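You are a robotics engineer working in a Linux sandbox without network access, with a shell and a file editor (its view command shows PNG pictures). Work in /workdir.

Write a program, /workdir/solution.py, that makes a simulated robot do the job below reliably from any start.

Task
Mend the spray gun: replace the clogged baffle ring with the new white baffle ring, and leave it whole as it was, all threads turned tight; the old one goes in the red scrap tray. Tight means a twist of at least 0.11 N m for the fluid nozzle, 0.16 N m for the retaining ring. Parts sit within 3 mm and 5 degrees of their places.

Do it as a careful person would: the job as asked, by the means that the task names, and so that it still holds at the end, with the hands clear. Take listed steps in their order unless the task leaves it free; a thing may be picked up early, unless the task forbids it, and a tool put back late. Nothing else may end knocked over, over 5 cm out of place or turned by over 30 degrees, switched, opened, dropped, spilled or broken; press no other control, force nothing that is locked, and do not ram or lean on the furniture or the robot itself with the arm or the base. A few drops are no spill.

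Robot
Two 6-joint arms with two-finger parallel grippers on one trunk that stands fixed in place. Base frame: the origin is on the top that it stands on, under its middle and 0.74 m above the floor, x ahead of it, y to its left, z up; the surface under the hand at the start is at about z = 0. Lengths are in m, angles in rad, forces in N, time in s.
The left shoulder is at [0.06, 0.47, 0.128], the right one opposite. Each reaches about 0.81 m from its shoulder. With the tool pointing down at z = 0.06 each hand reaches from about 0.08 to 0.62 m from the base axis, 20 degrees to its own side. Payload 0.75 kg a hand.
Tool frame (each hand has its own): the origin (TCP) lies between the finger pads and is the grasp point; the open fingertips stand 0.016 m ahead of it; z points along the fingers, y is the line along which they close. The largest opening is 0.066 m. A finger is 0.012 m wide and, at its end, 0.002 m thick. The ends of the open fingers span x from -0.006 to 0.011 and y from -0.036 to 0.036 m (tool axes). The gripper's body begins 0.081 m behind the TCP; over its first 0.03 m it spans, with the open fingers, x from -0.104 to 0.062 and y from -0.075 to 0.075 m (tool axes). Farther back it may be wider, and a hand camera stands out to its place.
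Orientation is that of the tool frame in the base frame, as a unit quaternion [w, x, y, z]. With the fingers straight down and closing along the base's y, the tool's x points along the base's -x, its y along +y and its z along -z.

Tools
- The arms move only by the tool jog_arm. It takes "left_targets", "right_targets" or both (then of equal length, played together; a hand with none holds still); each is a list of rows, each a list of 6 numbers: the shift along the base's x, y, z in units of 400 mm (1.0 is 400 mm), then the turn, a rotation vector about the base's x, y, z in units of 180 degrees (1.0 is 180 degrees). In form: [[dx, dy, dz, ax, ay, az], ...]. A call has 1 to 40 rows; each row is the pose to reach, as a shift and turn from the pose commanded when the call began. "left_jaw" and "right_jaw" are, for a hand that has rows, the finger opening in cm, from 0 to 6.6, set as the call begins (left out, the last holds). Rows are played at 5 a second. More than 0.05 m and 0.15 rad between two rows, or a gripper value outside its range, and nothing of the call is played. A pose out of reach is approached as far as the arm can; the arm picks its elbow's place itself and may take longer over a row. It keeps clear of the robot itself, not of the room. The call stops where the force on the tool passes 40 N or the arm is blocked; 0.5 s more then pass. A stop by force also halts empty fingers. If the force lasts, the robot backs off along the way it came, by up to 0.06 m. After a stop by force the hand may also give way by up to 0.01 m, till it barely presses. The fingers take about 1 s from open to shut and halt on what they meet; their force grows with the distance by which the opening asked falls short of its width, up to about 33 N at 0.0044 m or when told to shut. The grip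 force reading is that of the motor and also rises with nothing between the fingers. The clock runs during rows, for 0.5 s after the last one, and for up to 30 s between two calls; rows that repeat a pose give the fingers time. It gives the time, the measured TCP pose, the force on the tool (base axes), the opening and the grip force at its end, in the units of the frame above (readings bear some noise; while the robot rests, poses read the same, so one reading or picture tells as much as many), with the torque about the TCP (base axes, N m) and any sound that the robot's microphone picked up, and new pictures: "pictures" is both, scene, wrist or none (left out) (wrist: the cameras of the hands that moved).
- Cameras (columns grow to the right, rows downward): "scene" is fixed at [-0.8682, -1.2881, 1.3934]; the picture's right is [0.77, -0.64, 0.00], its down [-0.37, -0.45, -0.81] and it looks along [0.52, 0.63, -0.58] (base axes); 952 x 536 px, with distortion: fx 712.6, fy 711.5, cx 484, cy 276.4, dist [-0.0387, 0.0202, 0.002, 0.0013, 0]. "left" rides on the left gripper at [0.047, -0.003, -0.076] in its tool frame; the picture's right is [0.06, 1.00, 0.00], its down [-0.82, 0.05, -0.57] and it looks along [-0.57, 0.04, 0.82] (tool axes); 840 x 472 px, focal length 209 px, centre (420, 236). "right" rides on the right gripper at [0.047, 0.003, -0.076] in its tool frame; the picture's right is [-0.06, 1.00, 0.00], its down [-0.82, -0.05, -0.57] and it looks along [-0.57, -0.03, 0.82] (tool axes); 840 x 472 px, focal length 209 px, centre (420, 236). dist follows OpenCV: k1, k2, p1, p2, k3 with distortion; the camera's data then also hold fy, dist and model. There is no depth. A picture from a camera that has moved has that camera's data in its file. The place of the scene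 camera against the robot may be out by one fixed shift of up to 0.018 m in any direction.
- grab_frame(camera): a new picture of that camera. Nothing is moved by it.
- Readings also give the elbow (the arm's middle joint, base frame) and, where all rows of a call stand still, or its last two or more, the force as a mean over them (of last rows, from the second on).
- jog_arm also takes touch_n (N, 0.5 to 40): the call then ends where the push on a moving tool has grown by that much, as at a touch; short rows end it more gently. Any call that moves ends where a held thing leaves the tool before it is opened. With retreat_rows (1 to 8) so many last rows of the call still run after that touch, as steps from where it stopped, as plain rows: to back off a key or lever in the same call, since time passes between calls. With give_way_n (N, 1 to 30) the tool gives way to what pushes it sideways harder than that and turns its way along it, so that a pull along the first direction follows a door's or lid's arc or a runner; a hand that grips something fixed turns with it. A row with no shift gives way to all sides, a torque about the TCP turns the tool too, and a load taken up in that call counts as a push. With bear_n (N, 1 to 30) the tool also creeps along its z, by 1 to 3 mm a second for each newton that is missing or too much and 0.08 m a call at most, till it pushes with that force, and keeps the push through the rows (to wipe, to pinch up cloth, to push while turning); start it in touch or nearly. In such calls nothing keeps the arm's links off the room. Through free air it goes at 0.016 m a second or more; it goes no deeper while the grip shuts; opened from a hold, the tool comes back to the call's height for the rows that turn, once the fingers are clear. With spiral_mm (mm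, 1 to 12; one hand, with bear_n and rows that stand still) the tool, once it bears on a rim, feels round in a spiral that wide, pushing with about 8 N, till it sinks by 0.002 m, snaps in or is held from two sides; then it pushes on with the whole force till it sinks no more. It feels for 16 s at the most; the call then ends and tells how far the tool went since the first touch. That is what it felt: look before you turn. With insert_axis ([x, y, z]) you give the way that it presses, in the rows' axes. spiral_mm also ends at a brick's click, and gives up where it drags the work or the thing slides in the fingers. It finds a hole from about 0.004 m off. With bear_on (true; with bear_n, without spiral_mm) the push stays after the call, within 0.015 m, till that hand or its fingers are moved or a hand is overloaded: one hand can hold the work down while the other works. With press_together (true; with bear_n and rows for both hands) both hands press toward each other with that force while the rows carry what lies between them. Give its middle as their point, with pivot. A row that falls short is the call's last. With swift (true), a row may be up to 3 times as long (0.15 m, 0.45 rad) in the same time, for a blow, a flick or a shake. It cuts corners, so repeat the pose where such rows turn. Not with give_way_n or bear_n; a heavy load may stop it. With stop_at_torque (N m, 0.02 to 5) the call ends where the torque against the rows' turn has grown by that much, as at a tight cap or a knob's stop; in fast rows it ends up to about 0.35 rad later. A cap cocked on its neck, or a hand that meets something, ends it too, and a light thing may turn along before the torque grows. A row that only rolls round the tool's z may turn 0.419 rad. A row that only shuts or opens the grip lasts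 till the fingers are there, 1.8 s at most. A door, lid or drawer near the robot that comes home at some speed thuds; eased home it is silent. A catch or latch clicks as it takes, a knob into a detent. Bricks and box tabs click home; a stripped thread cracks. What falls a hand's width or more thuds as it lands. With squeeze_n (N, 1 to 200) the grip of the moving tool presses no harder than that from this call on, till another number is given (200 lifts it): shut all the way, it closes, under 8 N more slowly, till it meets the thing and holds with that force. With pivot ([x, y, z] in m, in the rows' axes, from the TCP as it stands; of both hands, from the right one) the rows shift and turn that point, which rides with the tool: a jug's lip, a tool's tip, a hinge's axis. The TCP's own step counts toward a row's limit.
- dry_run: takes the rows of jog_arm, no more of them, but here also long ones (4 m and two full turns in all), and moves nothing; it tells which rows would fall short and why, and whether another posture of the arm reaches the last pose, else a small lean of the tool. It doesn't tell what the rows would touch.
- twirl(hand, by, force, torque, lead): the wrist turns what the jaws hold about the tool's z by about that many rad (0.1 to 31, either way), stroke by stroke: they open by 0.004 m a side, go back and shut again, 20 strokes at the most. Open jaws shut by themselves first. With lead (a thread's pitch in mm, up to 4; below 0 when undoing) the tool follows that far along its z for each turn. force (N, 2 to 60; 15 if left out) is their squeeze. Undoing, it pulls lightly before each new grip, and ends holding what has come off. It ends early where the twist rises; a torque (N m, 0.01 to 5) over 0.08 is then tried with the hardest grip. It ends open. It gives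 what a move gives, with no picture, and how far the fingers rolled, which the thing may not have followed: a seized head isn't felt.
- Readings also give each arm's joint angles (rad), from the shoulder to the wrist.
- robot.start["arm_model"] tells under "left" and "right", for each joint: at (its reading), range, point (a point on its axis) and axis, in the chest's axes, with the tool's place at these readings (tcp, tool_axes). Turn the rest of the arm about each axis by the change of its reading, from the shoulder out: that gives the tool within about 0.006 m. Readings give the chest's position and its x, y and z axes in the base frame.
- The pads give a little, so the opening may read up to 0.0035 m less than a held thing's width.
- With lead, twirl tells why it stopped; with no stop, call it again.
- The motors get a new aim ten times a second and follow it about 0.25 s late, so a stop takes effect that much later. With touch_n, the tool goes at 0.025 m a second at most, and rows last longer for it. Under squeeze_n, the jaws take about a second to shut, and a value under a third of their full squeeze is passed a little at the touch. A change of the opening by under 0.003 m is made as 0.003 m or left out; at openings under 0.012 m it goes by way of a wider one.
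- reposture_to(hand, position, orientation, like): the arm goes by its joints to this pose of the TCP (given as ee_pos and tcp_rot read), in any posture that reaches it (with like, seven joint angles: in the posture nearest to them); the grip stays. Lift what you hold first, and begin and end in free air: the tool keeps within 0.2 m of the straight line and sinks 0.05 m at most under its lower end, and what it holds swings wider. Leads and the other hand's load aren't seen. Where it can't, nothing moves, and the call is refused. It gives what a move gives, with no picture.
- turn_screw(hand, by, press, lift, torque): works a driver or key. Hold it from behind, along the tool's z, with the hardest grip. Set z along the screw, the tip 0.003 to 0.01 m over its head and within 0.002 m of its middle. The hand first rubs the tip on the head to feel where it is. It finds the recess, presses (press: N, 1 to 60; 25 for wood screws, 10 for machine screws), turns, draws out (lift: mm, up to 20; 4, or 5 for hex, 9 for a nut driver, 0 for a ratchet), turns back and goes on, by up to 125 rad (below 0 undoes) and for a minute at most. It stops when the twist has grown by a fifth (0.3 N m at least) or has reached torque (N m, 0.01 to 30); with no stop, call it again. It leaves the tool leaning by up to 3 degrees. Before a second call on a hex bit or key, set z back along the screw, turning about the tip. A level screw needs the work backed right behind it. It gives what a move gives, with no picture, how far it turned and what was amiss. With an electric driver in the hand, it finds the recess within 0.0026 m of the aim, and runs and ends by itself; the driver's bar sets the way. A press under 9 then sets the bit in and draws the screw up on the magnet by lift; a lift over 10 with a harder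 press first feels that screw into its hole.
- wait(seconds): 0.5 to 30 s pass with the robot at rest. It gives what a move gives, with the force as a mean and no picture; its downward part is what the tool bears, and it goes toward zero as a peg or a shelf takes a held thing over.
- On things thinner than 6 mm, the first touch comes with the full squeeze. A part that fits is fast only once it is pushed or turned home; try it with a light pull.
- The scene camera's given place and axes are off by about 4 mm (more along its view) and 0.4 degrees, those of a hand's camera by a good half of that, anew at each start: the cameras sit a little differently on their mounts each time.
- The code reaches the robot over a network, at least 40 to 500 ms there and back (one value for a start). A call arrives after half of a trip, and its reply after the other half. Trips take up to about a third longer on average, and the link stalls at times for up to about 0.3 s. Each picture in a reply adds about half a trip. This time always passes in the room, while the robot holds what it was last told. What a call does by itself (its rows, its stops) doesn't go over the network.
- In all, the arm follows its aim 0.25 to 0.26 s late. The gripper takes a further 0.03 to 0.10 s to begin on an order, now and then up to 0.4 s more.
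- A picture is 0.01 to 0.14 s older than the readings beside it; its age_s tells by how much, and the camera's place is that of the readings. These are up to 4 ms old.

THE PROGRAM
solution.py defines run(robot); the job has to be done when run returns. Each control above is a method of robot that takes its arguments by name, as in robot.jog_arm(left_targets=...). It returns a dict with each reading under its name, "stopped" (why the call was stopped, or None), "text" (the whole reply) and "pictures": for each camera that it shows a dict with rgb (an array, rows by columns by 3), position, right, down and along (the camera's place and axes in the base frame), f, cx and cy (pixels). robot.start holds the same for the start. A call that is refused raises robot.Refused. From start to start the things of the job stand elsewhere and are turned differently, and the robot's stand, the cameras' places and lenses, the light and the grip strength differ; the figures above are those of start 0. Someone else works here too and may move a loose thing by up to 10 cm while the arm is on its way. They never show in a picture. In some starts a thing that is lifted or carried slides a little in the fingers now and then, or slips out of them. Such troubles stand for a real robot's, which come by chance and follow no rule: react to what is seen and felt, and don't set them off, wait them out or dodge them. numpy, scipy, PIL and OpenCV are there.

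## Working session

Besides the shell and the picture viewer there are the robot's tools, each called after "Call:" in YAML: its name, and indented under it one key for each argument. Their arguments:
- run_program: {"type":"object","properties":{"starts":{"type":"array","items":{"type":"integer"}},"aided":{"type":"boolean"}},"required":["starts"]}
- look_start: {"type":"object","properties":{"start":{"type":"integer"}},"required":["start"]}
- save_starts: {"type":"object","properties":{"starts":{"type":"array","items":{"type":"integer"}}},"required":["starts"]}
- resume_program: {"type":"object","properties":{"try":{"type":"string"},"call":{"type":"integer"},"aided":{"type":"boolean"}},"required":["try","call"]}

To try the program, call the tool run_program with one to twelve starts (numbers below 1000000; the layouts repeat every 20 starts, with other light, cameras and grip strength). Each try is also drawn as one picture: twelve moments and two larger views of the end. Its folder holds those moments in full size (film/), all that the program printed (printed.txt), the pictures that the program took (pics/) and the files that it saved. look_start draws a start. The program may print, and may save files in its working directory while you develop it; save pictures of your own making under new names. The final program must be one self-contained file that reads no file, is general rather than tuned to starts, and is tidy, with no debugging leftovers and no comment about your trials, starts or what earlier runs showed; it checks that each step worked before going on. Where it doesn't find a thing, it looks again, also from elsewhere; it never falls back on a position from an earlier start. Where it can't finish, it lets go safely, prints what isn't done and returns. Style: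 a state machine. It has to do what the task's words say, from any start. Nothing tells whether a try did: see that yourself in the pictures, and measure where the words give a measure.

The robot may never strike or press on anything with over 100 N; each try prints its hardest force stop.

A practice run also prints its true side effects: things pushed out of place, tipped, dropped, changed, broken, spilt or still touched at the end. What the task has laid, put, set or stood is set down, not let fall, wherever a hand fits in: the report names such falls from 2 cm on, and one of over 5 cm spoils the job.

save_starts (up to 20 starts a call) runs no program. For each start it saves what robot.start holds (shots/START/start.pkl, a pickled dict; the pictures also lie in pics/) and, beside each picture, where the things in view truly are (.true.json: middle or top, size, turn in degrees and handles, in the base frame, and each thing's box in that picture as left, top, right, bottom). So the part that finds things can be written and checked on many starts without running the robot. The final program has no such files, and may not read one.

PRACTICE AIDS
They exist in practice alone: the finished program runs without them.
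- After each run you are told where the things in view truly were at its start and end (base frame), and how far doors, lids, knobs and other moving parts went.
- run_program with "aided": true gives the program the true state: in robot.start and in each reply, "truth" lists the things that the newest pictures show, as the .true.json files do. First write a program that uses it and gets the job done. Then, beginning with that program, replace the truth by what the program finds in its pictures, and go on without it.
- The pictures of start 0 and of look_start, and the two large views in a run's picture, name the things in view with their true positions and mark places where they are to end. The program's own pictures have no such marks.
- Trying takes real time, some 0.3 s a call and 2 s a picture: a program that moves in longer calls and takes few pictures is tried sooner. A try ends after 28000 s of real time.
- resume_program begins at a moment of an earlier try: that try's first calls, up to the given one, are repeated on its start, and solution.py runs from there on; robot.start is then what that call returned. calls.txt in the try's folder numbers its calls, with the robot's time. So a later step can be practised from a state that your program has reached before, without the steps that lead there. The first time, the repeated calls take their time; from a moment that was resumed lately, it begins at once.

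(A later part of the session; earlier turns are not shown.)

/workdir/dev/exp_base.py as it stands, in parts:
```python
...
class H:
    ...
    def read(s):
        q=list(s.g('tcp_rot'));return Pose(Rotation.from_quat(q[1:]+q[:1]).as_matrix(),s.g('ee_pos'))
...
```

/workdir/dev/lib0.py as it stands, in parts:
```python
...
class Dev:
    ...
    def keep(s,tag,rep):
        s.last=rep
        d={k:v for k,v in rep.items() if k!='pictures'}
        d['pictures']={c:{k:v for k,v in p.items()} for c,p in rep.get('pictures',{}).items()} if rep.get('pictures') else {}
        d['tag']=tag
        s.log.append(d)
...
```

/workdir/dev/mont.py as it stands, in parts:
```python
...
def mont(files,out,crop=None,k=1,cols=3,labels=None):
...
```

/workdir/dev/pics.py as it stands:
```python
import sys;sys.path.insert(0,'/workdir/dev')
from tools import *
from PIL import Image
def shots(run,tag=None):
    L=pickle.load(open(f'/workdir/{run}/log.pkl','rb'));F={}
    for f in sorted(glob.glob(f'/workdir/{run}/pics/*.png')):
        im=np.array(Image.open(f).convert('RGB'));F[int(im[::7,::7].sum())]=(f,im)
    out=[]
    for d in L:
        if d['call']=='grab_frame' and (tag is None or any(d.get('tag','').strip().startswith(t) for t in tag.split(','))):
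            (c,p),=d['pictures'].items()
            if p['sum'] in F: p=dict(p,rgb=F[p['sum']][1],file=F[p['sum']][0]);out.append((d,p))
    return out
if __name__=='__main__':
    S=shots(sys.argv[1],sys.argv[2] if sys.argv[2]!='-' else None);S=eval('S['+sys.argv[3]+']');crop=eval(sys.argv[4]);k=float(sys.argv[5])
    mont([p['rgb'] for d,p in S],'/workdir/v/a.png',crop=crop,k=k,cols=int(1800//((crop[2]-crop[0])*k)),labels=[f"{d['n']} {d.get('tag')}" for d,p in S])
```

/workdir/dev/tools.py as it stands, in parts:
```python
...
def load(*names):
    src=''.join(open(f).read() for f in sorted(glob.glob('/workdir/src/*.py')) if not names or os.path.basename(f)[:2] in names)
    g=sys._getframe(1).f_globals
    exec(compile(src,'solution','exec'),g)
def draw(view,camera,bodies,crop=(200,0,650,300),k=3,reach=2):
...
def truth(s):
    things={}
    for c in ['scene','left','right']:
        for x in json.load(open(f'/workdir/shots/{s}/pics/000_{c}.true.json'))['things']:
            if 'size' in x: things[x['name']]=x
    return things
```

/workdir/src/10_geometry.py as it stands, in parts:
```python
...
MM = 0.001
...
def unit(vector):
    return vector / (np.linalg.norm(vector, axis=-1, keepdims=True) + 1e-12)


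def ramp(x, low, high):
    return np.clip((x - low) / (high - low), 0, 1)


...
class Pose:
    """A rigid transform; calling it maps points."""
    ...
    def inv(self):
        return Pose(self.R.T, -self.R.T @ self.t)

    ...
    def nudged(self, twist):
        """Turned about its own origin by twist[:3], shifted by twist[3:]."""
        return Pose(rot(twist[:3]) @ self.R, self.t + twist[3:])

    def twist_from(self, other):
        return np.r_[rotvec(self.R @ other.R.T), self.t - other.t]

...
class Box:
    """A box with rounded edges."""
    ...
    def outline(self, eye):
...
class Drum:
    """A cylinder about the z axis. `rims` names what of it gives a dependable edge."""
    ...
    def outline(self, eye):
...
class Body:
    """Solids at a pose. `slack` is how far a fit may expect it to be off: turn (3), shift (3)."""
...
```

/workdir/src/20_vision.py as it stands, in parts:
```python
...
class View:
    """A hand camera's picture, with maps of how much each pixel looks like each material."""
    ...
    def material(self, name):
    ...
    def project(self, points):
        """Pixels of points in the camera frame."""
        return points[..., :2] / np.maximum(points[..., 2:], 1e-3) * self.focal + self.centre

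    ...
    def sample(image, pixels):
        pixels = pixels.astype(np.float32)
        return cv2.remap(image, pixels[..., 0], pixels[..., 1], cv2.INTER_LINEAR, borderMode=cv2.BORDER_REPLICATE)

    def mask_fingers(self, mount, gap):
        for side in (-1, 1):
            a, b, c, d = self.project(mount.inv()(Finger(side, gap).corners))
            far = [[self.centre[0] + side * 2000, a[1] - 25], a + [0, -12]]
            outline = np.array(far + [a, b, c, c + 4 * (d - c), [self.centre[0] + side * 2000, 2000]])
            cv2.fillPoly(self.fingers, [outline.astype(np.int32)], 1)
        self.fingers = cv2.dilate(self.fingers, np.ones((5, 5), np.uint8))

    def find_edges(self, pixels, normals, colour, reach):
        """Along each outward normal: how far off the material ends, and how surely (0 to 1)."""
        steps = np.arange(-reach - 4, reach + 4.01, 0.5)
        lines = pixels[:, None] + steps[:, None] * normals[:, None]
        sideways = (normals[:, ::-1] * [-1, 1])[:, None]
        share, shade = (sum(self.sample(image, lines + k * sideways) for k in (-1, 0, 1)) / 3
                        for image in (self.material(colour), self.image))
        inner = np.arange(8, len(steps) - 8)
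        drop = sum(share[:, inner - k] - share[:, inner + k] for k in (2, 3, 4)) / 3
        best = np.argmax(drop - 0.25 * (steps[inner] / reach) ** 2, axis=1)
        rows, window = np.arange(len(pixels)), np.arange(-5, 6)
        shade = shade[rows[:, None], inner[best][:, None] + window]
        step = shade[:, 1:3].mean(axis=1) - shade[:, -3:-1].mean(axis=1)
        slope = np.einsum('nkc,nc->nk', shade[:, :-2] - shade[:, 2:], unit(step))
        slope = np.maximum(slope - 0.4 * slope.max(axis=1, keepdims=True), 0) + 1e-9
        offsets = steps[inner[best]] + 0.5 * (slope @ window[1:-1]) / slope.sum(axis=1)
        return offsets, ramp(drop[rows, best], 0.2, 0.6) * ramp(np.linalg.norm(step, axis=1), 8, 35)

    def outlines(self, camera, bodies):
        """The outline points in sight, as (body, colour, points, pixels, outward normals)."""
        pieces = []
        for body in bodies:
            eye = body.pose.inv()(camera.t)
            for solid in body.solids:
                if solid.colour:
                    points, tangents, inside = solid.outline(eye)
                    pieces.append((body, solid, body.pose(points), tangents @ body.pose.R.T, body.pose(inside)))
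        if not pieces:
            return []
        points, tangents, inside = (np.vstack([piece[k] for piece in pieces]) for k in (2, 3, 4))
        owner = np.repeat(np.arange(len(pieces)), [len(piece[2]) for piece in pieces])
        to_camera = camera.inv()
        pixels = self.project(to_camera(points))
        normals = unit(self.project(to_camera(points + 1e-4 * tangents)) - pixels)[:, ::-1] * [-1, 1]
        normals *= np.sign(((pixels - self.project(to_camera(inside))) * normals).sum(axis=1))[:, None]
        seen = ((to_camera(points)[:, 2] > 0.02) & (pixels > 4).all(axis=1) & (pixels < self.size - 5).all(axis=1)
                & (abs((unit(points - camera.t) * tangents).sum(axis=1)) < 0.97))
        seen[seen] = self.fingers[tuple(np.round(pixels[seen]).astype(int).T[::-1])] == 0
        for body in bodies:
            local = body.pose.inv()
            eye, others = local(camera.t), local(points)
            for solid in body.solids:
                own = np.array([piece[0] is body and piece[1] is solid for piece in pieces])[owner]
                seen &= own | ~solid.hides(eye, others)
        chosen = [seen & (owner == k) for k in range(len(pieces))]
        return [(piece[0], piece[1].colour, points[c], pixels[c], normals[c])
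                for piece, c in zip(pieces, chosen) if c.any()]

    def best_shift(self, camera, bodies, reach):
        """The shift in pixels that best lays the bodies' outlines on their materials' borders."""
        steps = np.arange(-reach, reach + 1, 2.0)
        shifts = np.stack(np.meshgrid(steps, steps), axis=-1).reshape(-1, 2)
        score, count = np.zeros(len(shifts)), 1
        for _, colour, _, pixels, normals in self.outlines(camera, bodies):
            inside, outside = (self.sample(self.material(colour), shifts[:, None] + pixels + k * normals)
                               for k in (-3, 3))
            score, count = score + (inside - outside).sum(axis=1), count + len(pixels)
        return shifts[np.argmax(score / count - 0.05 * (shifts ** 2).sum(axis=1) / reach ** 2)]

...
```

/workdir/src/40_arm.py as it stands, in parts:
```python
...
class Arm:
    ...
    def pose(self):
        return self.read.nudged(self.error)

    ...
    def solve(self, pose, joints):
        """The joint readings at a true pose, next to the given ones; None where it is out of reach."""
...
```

View /workdir/v/a.png

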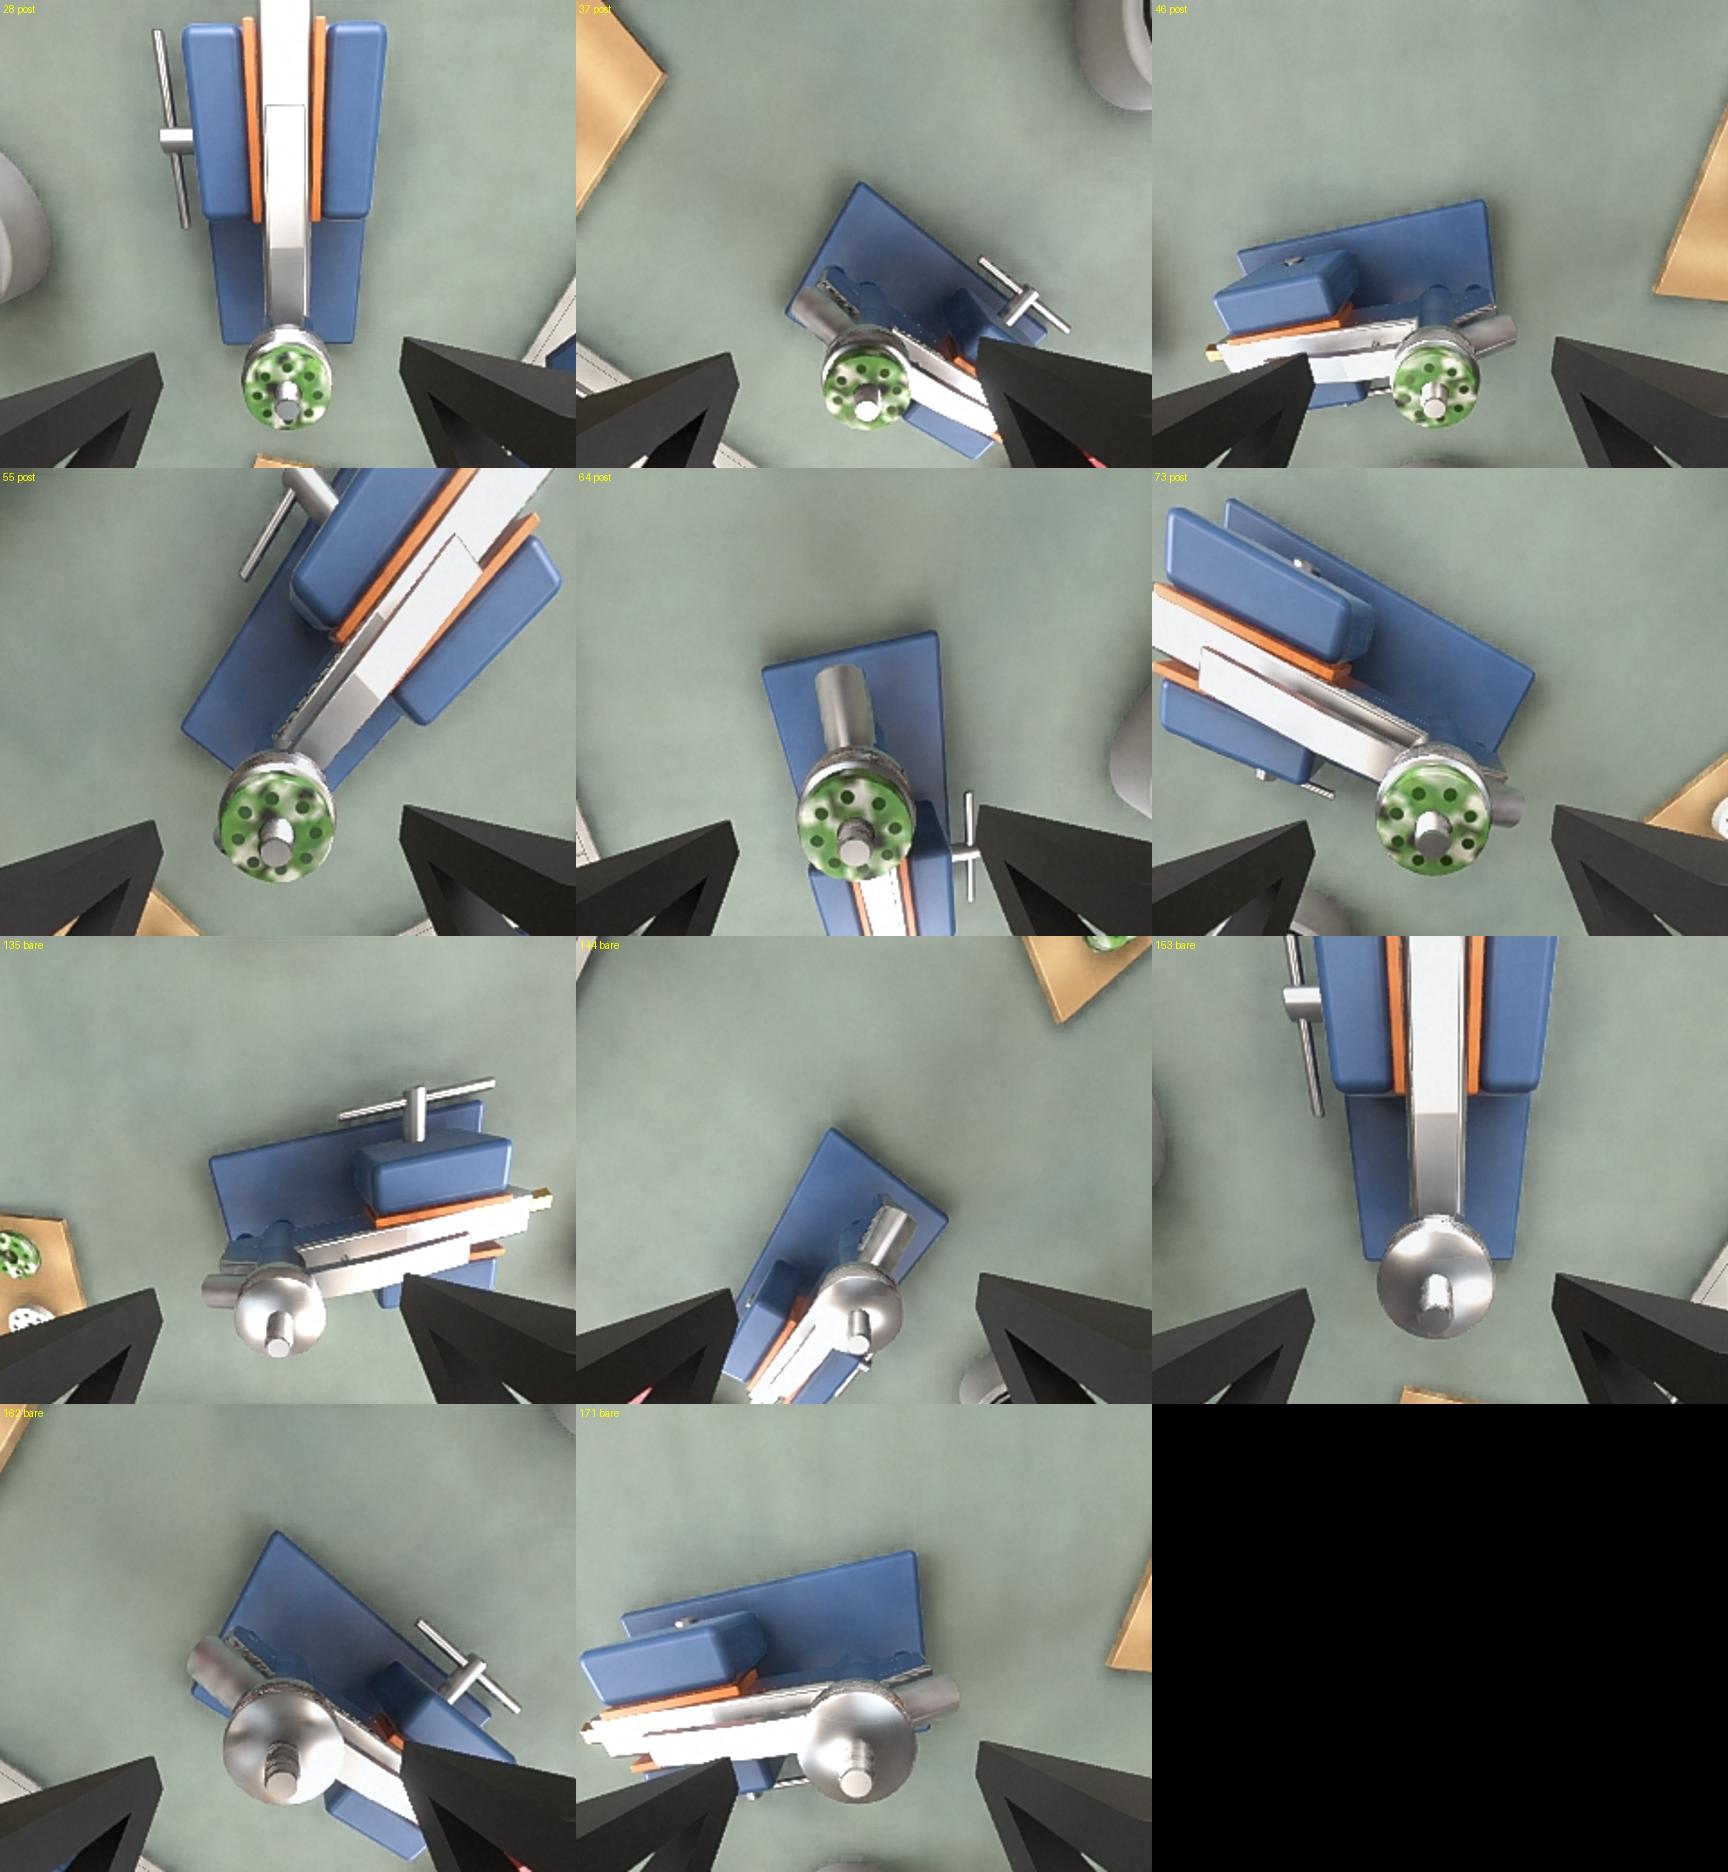

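View /workdir/start0/pics/000_scene.png

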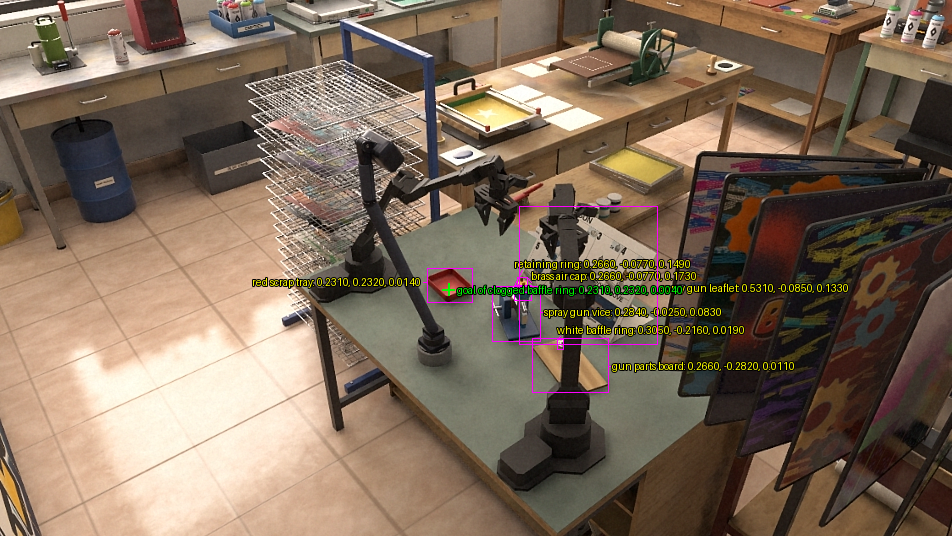

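```bash
cd /workdir; python3 - <<'E'
import re
s=open('src/20_vision.py').read()
old=s[s.index("    def find_edges"):s.index("    def outlines")]
new='''    def find_edges(self, pixels, normals, colour, reach):
        """Along each outward normal: how far off the material ends, and how surely (0 to 1).
        Shiny metal has no colour of its own: any sharp step close by is taken for its edge."""
        steps = np.arange(-reach - 4, reach + 4.01, 0.5)
        lines = pixels[:, None] + steps[:, None] * normals[:, None]
        sideways = (normals[:, ::-1] * [-1, 1])[:, None]
        shade = sum(self.sample(self.image, lines + k * sideways) for k in (-1, 0, 1)) / 3
        inner = np.arange(8, len(steps) - 8)
        if colour == 'metal':
            drop = np.linalg.norm(shade[:, inner - 2] - shade[:, inner + 2], axis=2)
            drop = drop / (drop + 20) * (reach <= 4)
        else:
            share = sum(self.sample(self.material(colour), lines + k * sideways) for k in (-1, 0, 1)) / 3
            drop = sum(share[:, inner - k] - share[:, inner + k] for k in (2, 3, 4)) / 3
        best = np.argmax(drop - 0.25 * (steps[inner] / reach) ** 2, axis=1)
        rows, window = np.arange(len(pixels)), np.arange(-5, 6)
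        shade = shade[rows[:, None], inner[best][:, None] + window]
        step = shade[:, 1:3].mean(axis=1) - shade[:, -3:-1].mean(axis=1)
        slope = np.einsum('nkc,nc->nk', shade[:, :-2] - shade[:, 2:], unit(step))
        slope = np.maximum(slope - 0.4 * slope.max(axis=1, keepdims=True), 0) + 1e-9
        offsets = steps[inner[best]] + 0.5 * (slope @ window[1:-1]) / slope.sum(axis=1)
        return offsets, ramp(drop[rows, best], 0.2, 0.6) * ramp(np.linalg.norm(step, axis=1), 8, 35)

'''
s=s.replace(old,new)
s=s.replace("""        for _, colour, _, pixels, normals in self.outlines(camera, bodies):
            inside, outside = (self.sample(self.material(colour), shifts[:, None] + pixels + k * normals)
                               for k in (-3, 3))
            score, count = score + (inside - outside).sum(axis=1), count + len(pixels)""","""        for _, colour, _, pixels, normals in self.outlines(camera, bodies):
            if colour != 'metal':
                inside, outside = (self.sample(self.material(colour), shifts[:, None] + pixels + k * normals)
                                   for k in (-3, 3))
                score, count = score + (inside - outside).sum(axis=1), count + len(pixels)""")
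open('src/20_vision.py','w').write(s)
E
python3 - <<'E'
import sys;sys.path.insert(0,'/workdir/dev')
from pics import *
from collections import Counter
for r in ['013','014','015','016','017']:
    S=shots(f'runs/{r}_start9');print(r,Counter(d.get('tag','').strip() for d,p in S))
print(json.dumps(truth(9),indent=0)[:2500].replace('\n',' '))
E
python3 dev/pics.py runs/015_start9 noz 0:16:2 330,120,510,260 2.5;cp v/a.png v/b.png;python3 dev/pics.py runs/014_start9 cap 0:16:2 330,120,510,260 2.5; python3 -c "
import sys;sys.path.insert(0,'dev');from mont import *;mont(['v/a.png','v/b.png'],'v/a.png',cols=1)"
```

```text
013 Counter({'lift': 12, 'shut': 5, 'turned': 5, 'open': 5, '158': 2, '': 1, 'first': 1, '210': 1, '180': 1, '0': 1, 'start0': 1, 'start1': 1, 'start2': 1, 'start3': 1, 'start4': 1, 'top': 1})
014 Counter({'cap': 24, 'board': 2, 'up': 1, 'down40': 1, 'down38': 1, 'down36': 1, 'down34': 1, 'down32': 1, 'down30': 1, 'down28': 1, 'down26': 1, 'down24': 1, 'down22': 1, 'rel': 1, 'back': 1})
015 Counter({'noz': 16, 'lift': 8, 'a': 3, 'board': 2, 'shut': 1, 'down10': 1, 'down6': 1, 'down3': 1, 'down0': 1, 'down-3': 1, 'rel': 1, 'back': 1})
016 Counter({'lift': 8, 'turned': 6, 'a': 1, 'q': 1, 'start0': 1, 'start1': 1, 'start2': 1, 'start3': 1, 'start4': 1, 'start5': 1, 'top': 1})
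017 Counter({'post': 16, 'bare': 16, 'onboard': 11, 'lift': 7, 'board': 4, 'down10': 2, 'down6': 2, 'down3': 2, 'down0': 2, 'down-3': 2, 'rel': 2, 'back': 2, 'a': 2, 'shut': 1, 'q': 1})
{ "spray gun vice": { "name": "spray gun vice", "centre": [ 0.196, 0.033, 0.083 ], "size": [ 0.19, 0.114, 0.165 ], "yaw": -83.0, "tilt": 0, "foot_top_z": [ 0.0, 0.165 ], "box": [ 462, 0, 637, 125 ] }, "white baffle ring": { "name": "white baffle ring", "centre": [ 0.27, -0.223, 0.019 ], "size": [ 0.033, 0.033, 0.009 ], "yaw": -99.0, "tilt": 0, "foot_top_z": [ 0.014, 0.023 ], "box": [ 347, 123, 369, 146 ] }, "brass air cap": { "name": "brass air cap", "centre": [ 0.21, -0.021, 0.173 ], "size": [ 0.033, 0.033, 0.037 ], "yaw": -83.0, "tilt": 0, "foot_top_z": [ 0.154, 0.191 ], "box": [ 521, 53, 579, 100 ] }, "fluid nozzle": { "name": "fluid nozzle", "centre": [ 0.21, -0.021, 0.167 ], "size": [ 0.02, 0.02, 0.027 ], "yaw": -83.0, "tilt": 0, "foot_top_z": [ 0.154, 0.181 ], "box": [ 546, 72, 554, 83 ] }, "retaining ring": { "name": "retaining ring", "centre": [ 0.21, -0.021, 0.149 ], "size": [ 0.047, 0.047, 0.024 ], "yaw": -83.0, "tilt": 0, "foot_top_z": [ 0.137, 0.161 ], "box": [ 502, 40, 570, 111 ] }, "red scrap tray inside": { "name": "red scrap tray inside", "top": [ 0.232, 0.271, 0.004 ], "size": [ 0.124, 0.094 ], "yaw": -106.0 }, "spray gun leaflet": { "name": "spray gun leaflet", "centre": [ 0.496, -0.059, 0.133 ], "size": [ 0.42, 0.193, 0.265 ], "yaw": -97.0, "tilt": 0, "foot_top_z": [ 0.0, 0.265 ], "box": [ 311, 194, 590, 393 ] }, "gun parts board": { "name": "gun parts board", "centre": [ 0.238, -0.293, 0.011 ], "size": [ 0.22, 0.12, 0.021 ], "yaw": -99.0, "tilt": 0, "foot_top_z": [ 0.0, 0.021 ], "box": [ 221, 50, 384, 161 ] }, "red scrap tray": { "name": "red scrap tray", "centre": [ 0.232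, 0.271, 0.014 ], "size": [ 0.13, 0.1, 0.028 ], "yaw": -106.0, "tilt": 0, "foot_top_z": [ 0.0, 0.028 ], "box": [ 631, 32, 786, 143 ] } }
```

View /workdir/v/a.png

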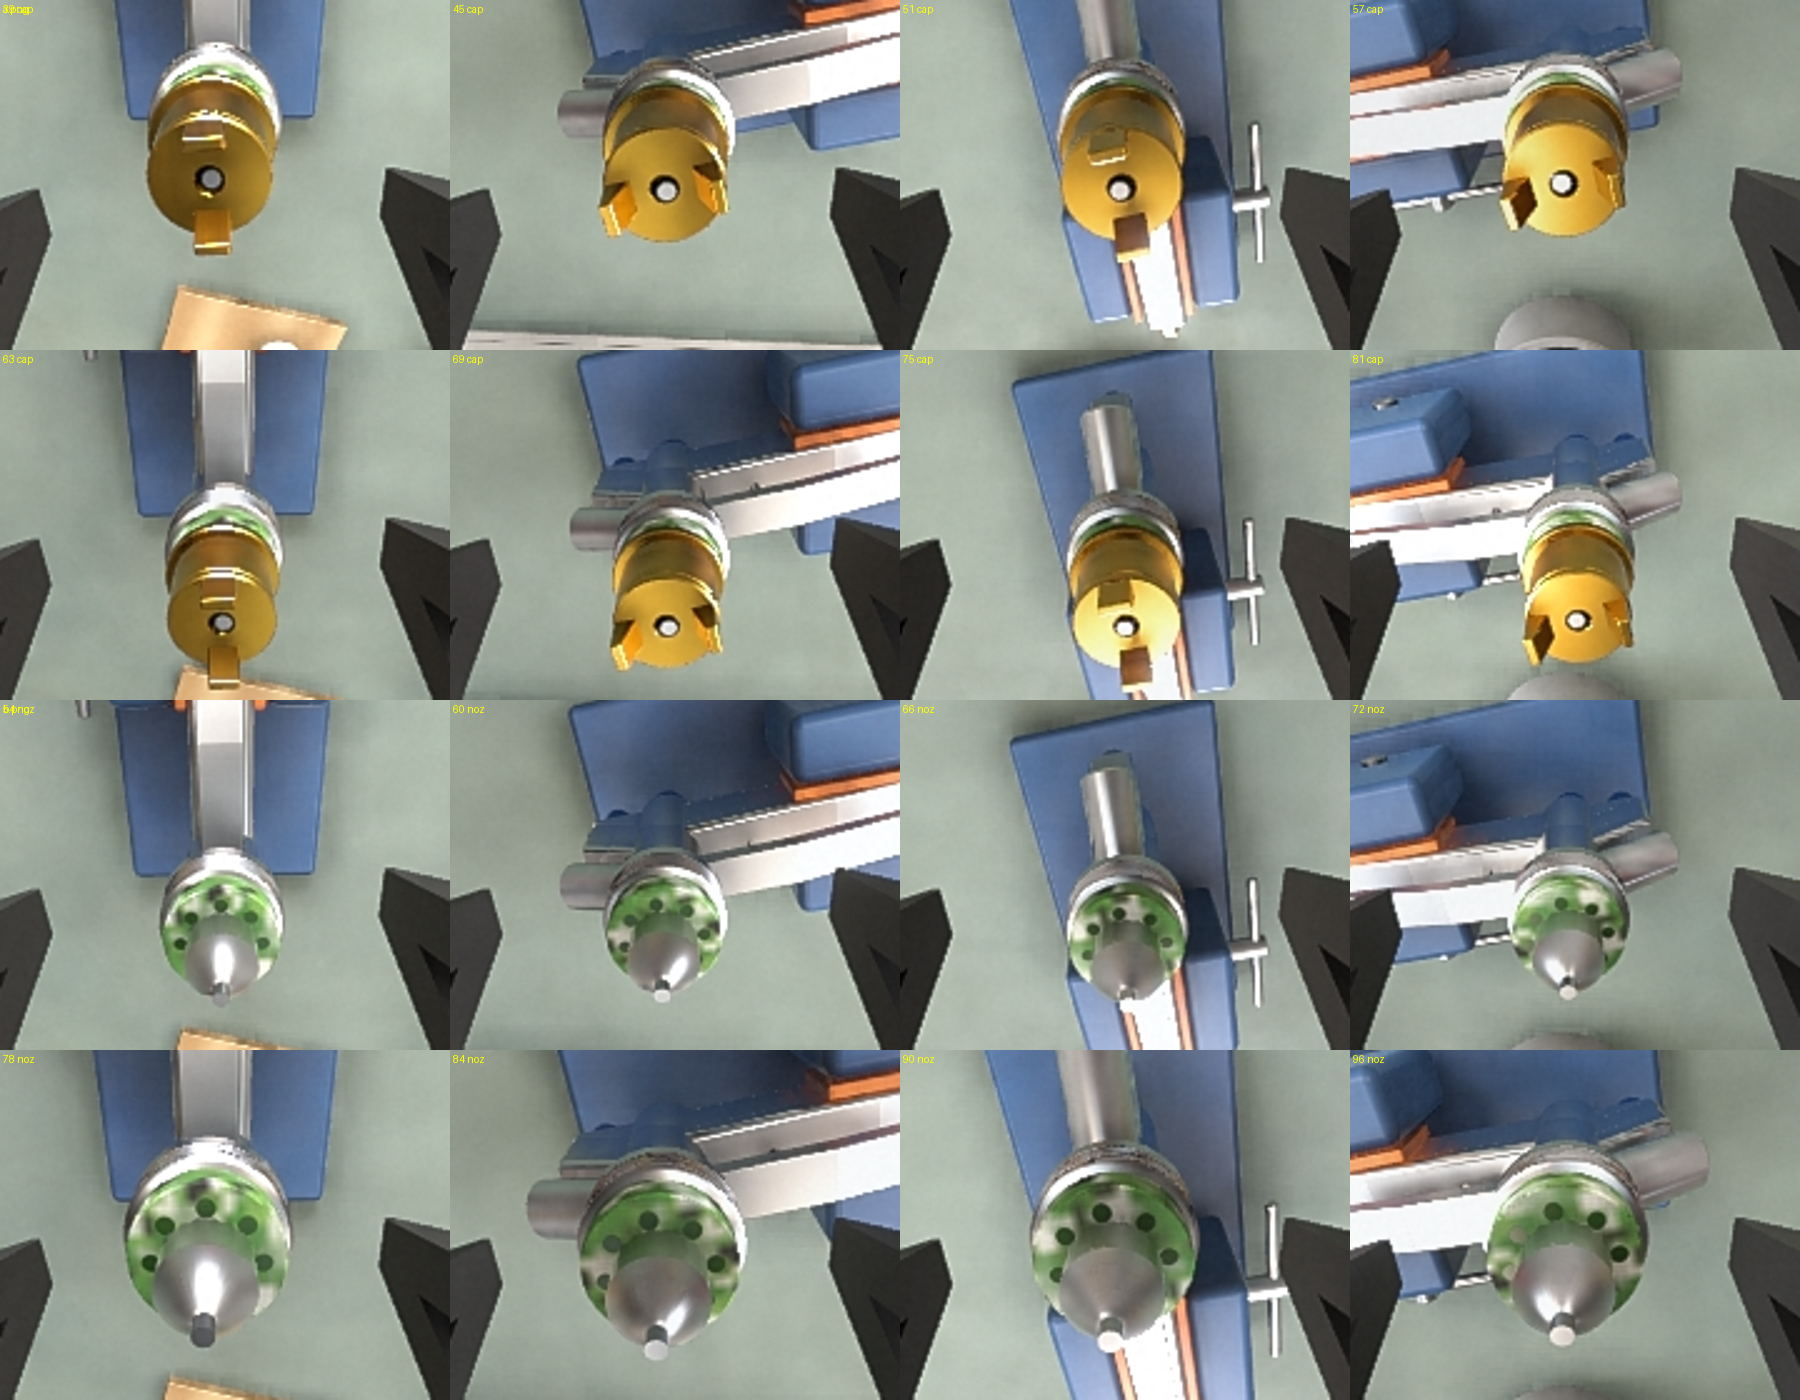

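```bash
cd /workdir; cat > dev/ba2.py <<'E'
import sys;sys.path.insert(0,'/workdir/dev')
from pics import *
load('10','20','30')
from scipy.spatial import cKDTree
def allpts(bodies,cam):
    return np.vstack([b.pose(s.outline(b.pose.inv()(cam.t))[0]) for b in bodies for s in b.solids if s.colour])
def bundle(items,P,free,model,sched,sig={},verbose=True):
    # items: dict(view,cam,kind); model(P,item)->bodies
    P0=dict(P)
    for reach,fr in sched:
        fr=list(free) if fr else [];nf=len(fr);S=np.zeros((nf,nf));sg=np.zeros(nf);keep=[];tot=[]
        for it in items:
            v,cam=it['view'],it['cam'];B=model(P,it);o=v.outlines(cam,B)
            X=np.vstack([x[2] for x in o]);n=np.vstack([x[4] for x in o]);e=[v.find_edges(x[3],x[4],x[1],reach) for x in o]
            r=np.concatenate([x[0] for x in e]);w=np.concatenate([x[1] for x in e])
            A=allpts(B,cam);ix=cKDTree(A).query(X)[1]
            f=lambda c,X:(v.project(c.inv()(X))*n).sum(1);f0=f(cam,X)
            Jp=np.zeros((len(X),nf))
            for i,k in enumerate(fr):
                A2=allpts(model({**P,k:P[k]+1e-4},it),cam)
                if len(A2)==len(A): Jp[:,i]=(f(cam,A2[ix])-f0)/1e-4
            Jc=np.array([(f(cam.nudged(d*1e-6),X)-f0)/1e-6 for d in np.eye(6)]).T
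            ww=w/(max(.4,reach/4)**2+r**2)
            pr=1/np.array(it.get('prior',[.05]*3+[.01]*3))**2;it.setdefault('cam0',cam)
            Hc=Jc.T@(Jc*ww[:,None])+np.diag(pr);gc=Jc.T@(ww*r)-pr*cam.twist_from(it['cam0']);Hx=Jp.T@(Jc*ww[:,None]);Hi=np.linalg.inv(Hc)
            S+=Jp.T@(Jp*ww[:,None])-Hx@Hi@Hx.T;sg+=Jp.T@(ww*r)-Hx@Hi@gc;keep.append((Hi,gc,Hx));tot.append(r[w>.5])
        for i,k in enumerate(fr): s=sig.get(k,3.);S[i,i]+=1/s**2;sg[i]-=(P[k]-P0[k])/s**2
        d=np.linalg.solve(S,sg) if nf else np.zeros(0)
        for i,k in enumerate(fr):P[k]+=d[i]
        for it,(Hi,gc,Hx) in zip(items,keep): it['cam']=it['cam'].nudged(Hi@(gc-Hx.T@d))
        r=np.concatenate(tot);print(reach,len(r),'mad %.3f'%(1.48*np.median(abs(r))),end='; ',flush=True)
    if nf:
        sd=np.sqrt(np.diag(np.linalg.inv(S)));print();print(', '.join(f'{k}={P[k]:.2f}±{sd[i]:.2f}' for i,k in enumerate(fr)))
def gunitems(run,tags,kind,sl=slice(None)):
    out=[]
    for d,p in shots(run,tags)[sl]:
        v=View(p);W=Pose(*d['fit'][:2]);M=Pose(*d['fit'][2:4]);v.mask_fingers(M,d['gap']);G=Pose(*d['fit'][4][0])
        out.append(dict(view=v,cam=G.inv()@W@M,kind=kind,M=M,d=d,G=G))
    return out
def show(items,P,model,crop=(240,0,600,280),k=2,cols=3,kk=.85):
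    mont([draw(it['view'],it['cam'],model(P,it),crop=crop,k=k) for it in items],'/workdir/v/a.png',cols=cols,k=kk)
E
cat > dev/ba3.py <<'E'
from ba2 import *
P=dict(px0=-130,px1=40,py=50,pz=10,pz0=0,pr=3,jx0=-114,jx1=-52,jy0=15,jy1=39,jz=82,jr=4,ox0=-116,ox1=-50,oy0=11,oy1=15,oz=86,
 nr=19,nz=145.5,tr=3.7,tz=163,br=16.5,bz=154,cr=13.6,cz=179.4,sr=10,sz=166,ir=2,iz=181,rr=23.3,rz=161,ax=0,ay=0,hr=3,fr=16.5,fz=156)
def model(P,it):
    p=type('p',(),P);k=it['kind']
    V=[Box((p.px0,p.px1),(-p.py,p.py),(p.pz0,p.pz),'vice',p.pr)]
    for s in (1,-1): V+=[Box((p.jx0,p.jx1),(s*p.jy0,s*p.jy1),(8,p.jz),'vice',p.jr),Box((p.ox0,p.ox1),(s*p.oy0,s*p.oy1),(60,p.oz),'orange')]
    V+=[Box((-135,0),(-11,11),(60,90)),Box((-90,0),(-8,8),(100,112)),Box((0,40),(-10,10),(40,125)),Box((-112,-52),(-66,-58),(45,55)),Drum(14,(12,130))]
    neck=Drum(p.nr,(132,p.nz),'metal','top');post=Drum(p.tr,(150,p.tz),'metal','face',16);baf=Drum(p.br,(146,p.bz),'metal','top')
    H={'bare':[neck,post,Drum(4.5,(146,162))],'post':[neck,post,baf,Drum(4.5,(146,162))],'noz':[neck,baf,Drum(p.sr,(154,p.sz),'metal','top',32),Drum(p.ir,(166,p.iz),'metal','face',12),Drum(6,(166,171))],
       'cap':[neck,Drum(16.5,(146,156)),Drum(p.cr,(157,p.cz),'brass','top'),Drum(p.ir,(179,p.iz),'metal','face',12),Box((8,15),(-4,4),(180,191)),Box((-8,-15),(-4,4),(180,191))],
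       'ring':[Drum(p.rr,(137,p.rz),'ring','top sides'),Drum(p.cr,(162,p.cz),'brass','top'),Box((8,15),(-4,4),(180,191)),Box((-8,-15),(-4,4),(180,191))]}[k]
    return [Body(V,Pose()),Body(H,Pose(t=[p.ax*MM,p.ay*MM,0]))]
if __name__=='__main__':
    I=gunitems('runs/017_start9','bare','bare')+gunitems('runs/017_start9','post','post')+gunitems('runs/015_start9','noz','noz')+gunitems('runs/014_start9','cap','cap',slice(0,24,2))+gunitems('runs/013_start9','first,210,158,180,start0','ring')
    free='px0 px1 pz pr jx0 jx1 jy0 jy1 jz jr ox0 ox1 oy1 oz nr nz tr tz br bz cr cz sr sz ir iz rr rz ay'.split()
    bundle(I,P,free,model,[(6,0),(4,0),(4,1),(3,1),(3,1),(2,1),(2,1)],sig=dict(iz=.5,rz=.5,bz=.5))
    pickle.dump((P,[(it['cam'].R,it['cam'].t) for it in I]),open('dev/ba3.pkl','wb'))
    show([I[i] for i in [2,13,20,28,34,42,50,54,61]],P,model)
E
cd /workdir; time python3 dev/ba3.py
```

```text
6 4762 mad 0.235; 4 7174 mad 0.479; 4 7172 mad 0.458; 3 7127 mad 0.308; 3 6923 mad 0.268; 2 6743 mad 0.261; 2 6746 mad 0.242; 
px0=-129.36±0.21, px1=39.34±0.13, pz=8.22±1.20, pr=5.11±1.38, jx0=-112.17±0.17, jx1=-50.70±0.17, jy0=15.01±0.08, jy1=37.83±0.05, jz=82.26±0.28, jr=3.10±0.34, ox0=-113.72±1.53, ox1=-49.97±2.99, oy1=14.72±0.06, oz=84.86±0.55, nr=17.60±0.05, nz=144.81±0.22, tr=3.93±0.02, tz=165.08±0.21, br=15.95±0.05, bz=153.39±0.20, cr=13.34±0.06, cz=179.47±0.15, sr=9.52±0.06, sz=166.15±0.24, ir=1.92±0.02, iz=180.76±0.17, rr=22.37±0.09, rz=161.00±0.50, ay=-0.15±0.05
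real	1m38.940s
user	1m38.263s
sys	0m0.836s
```

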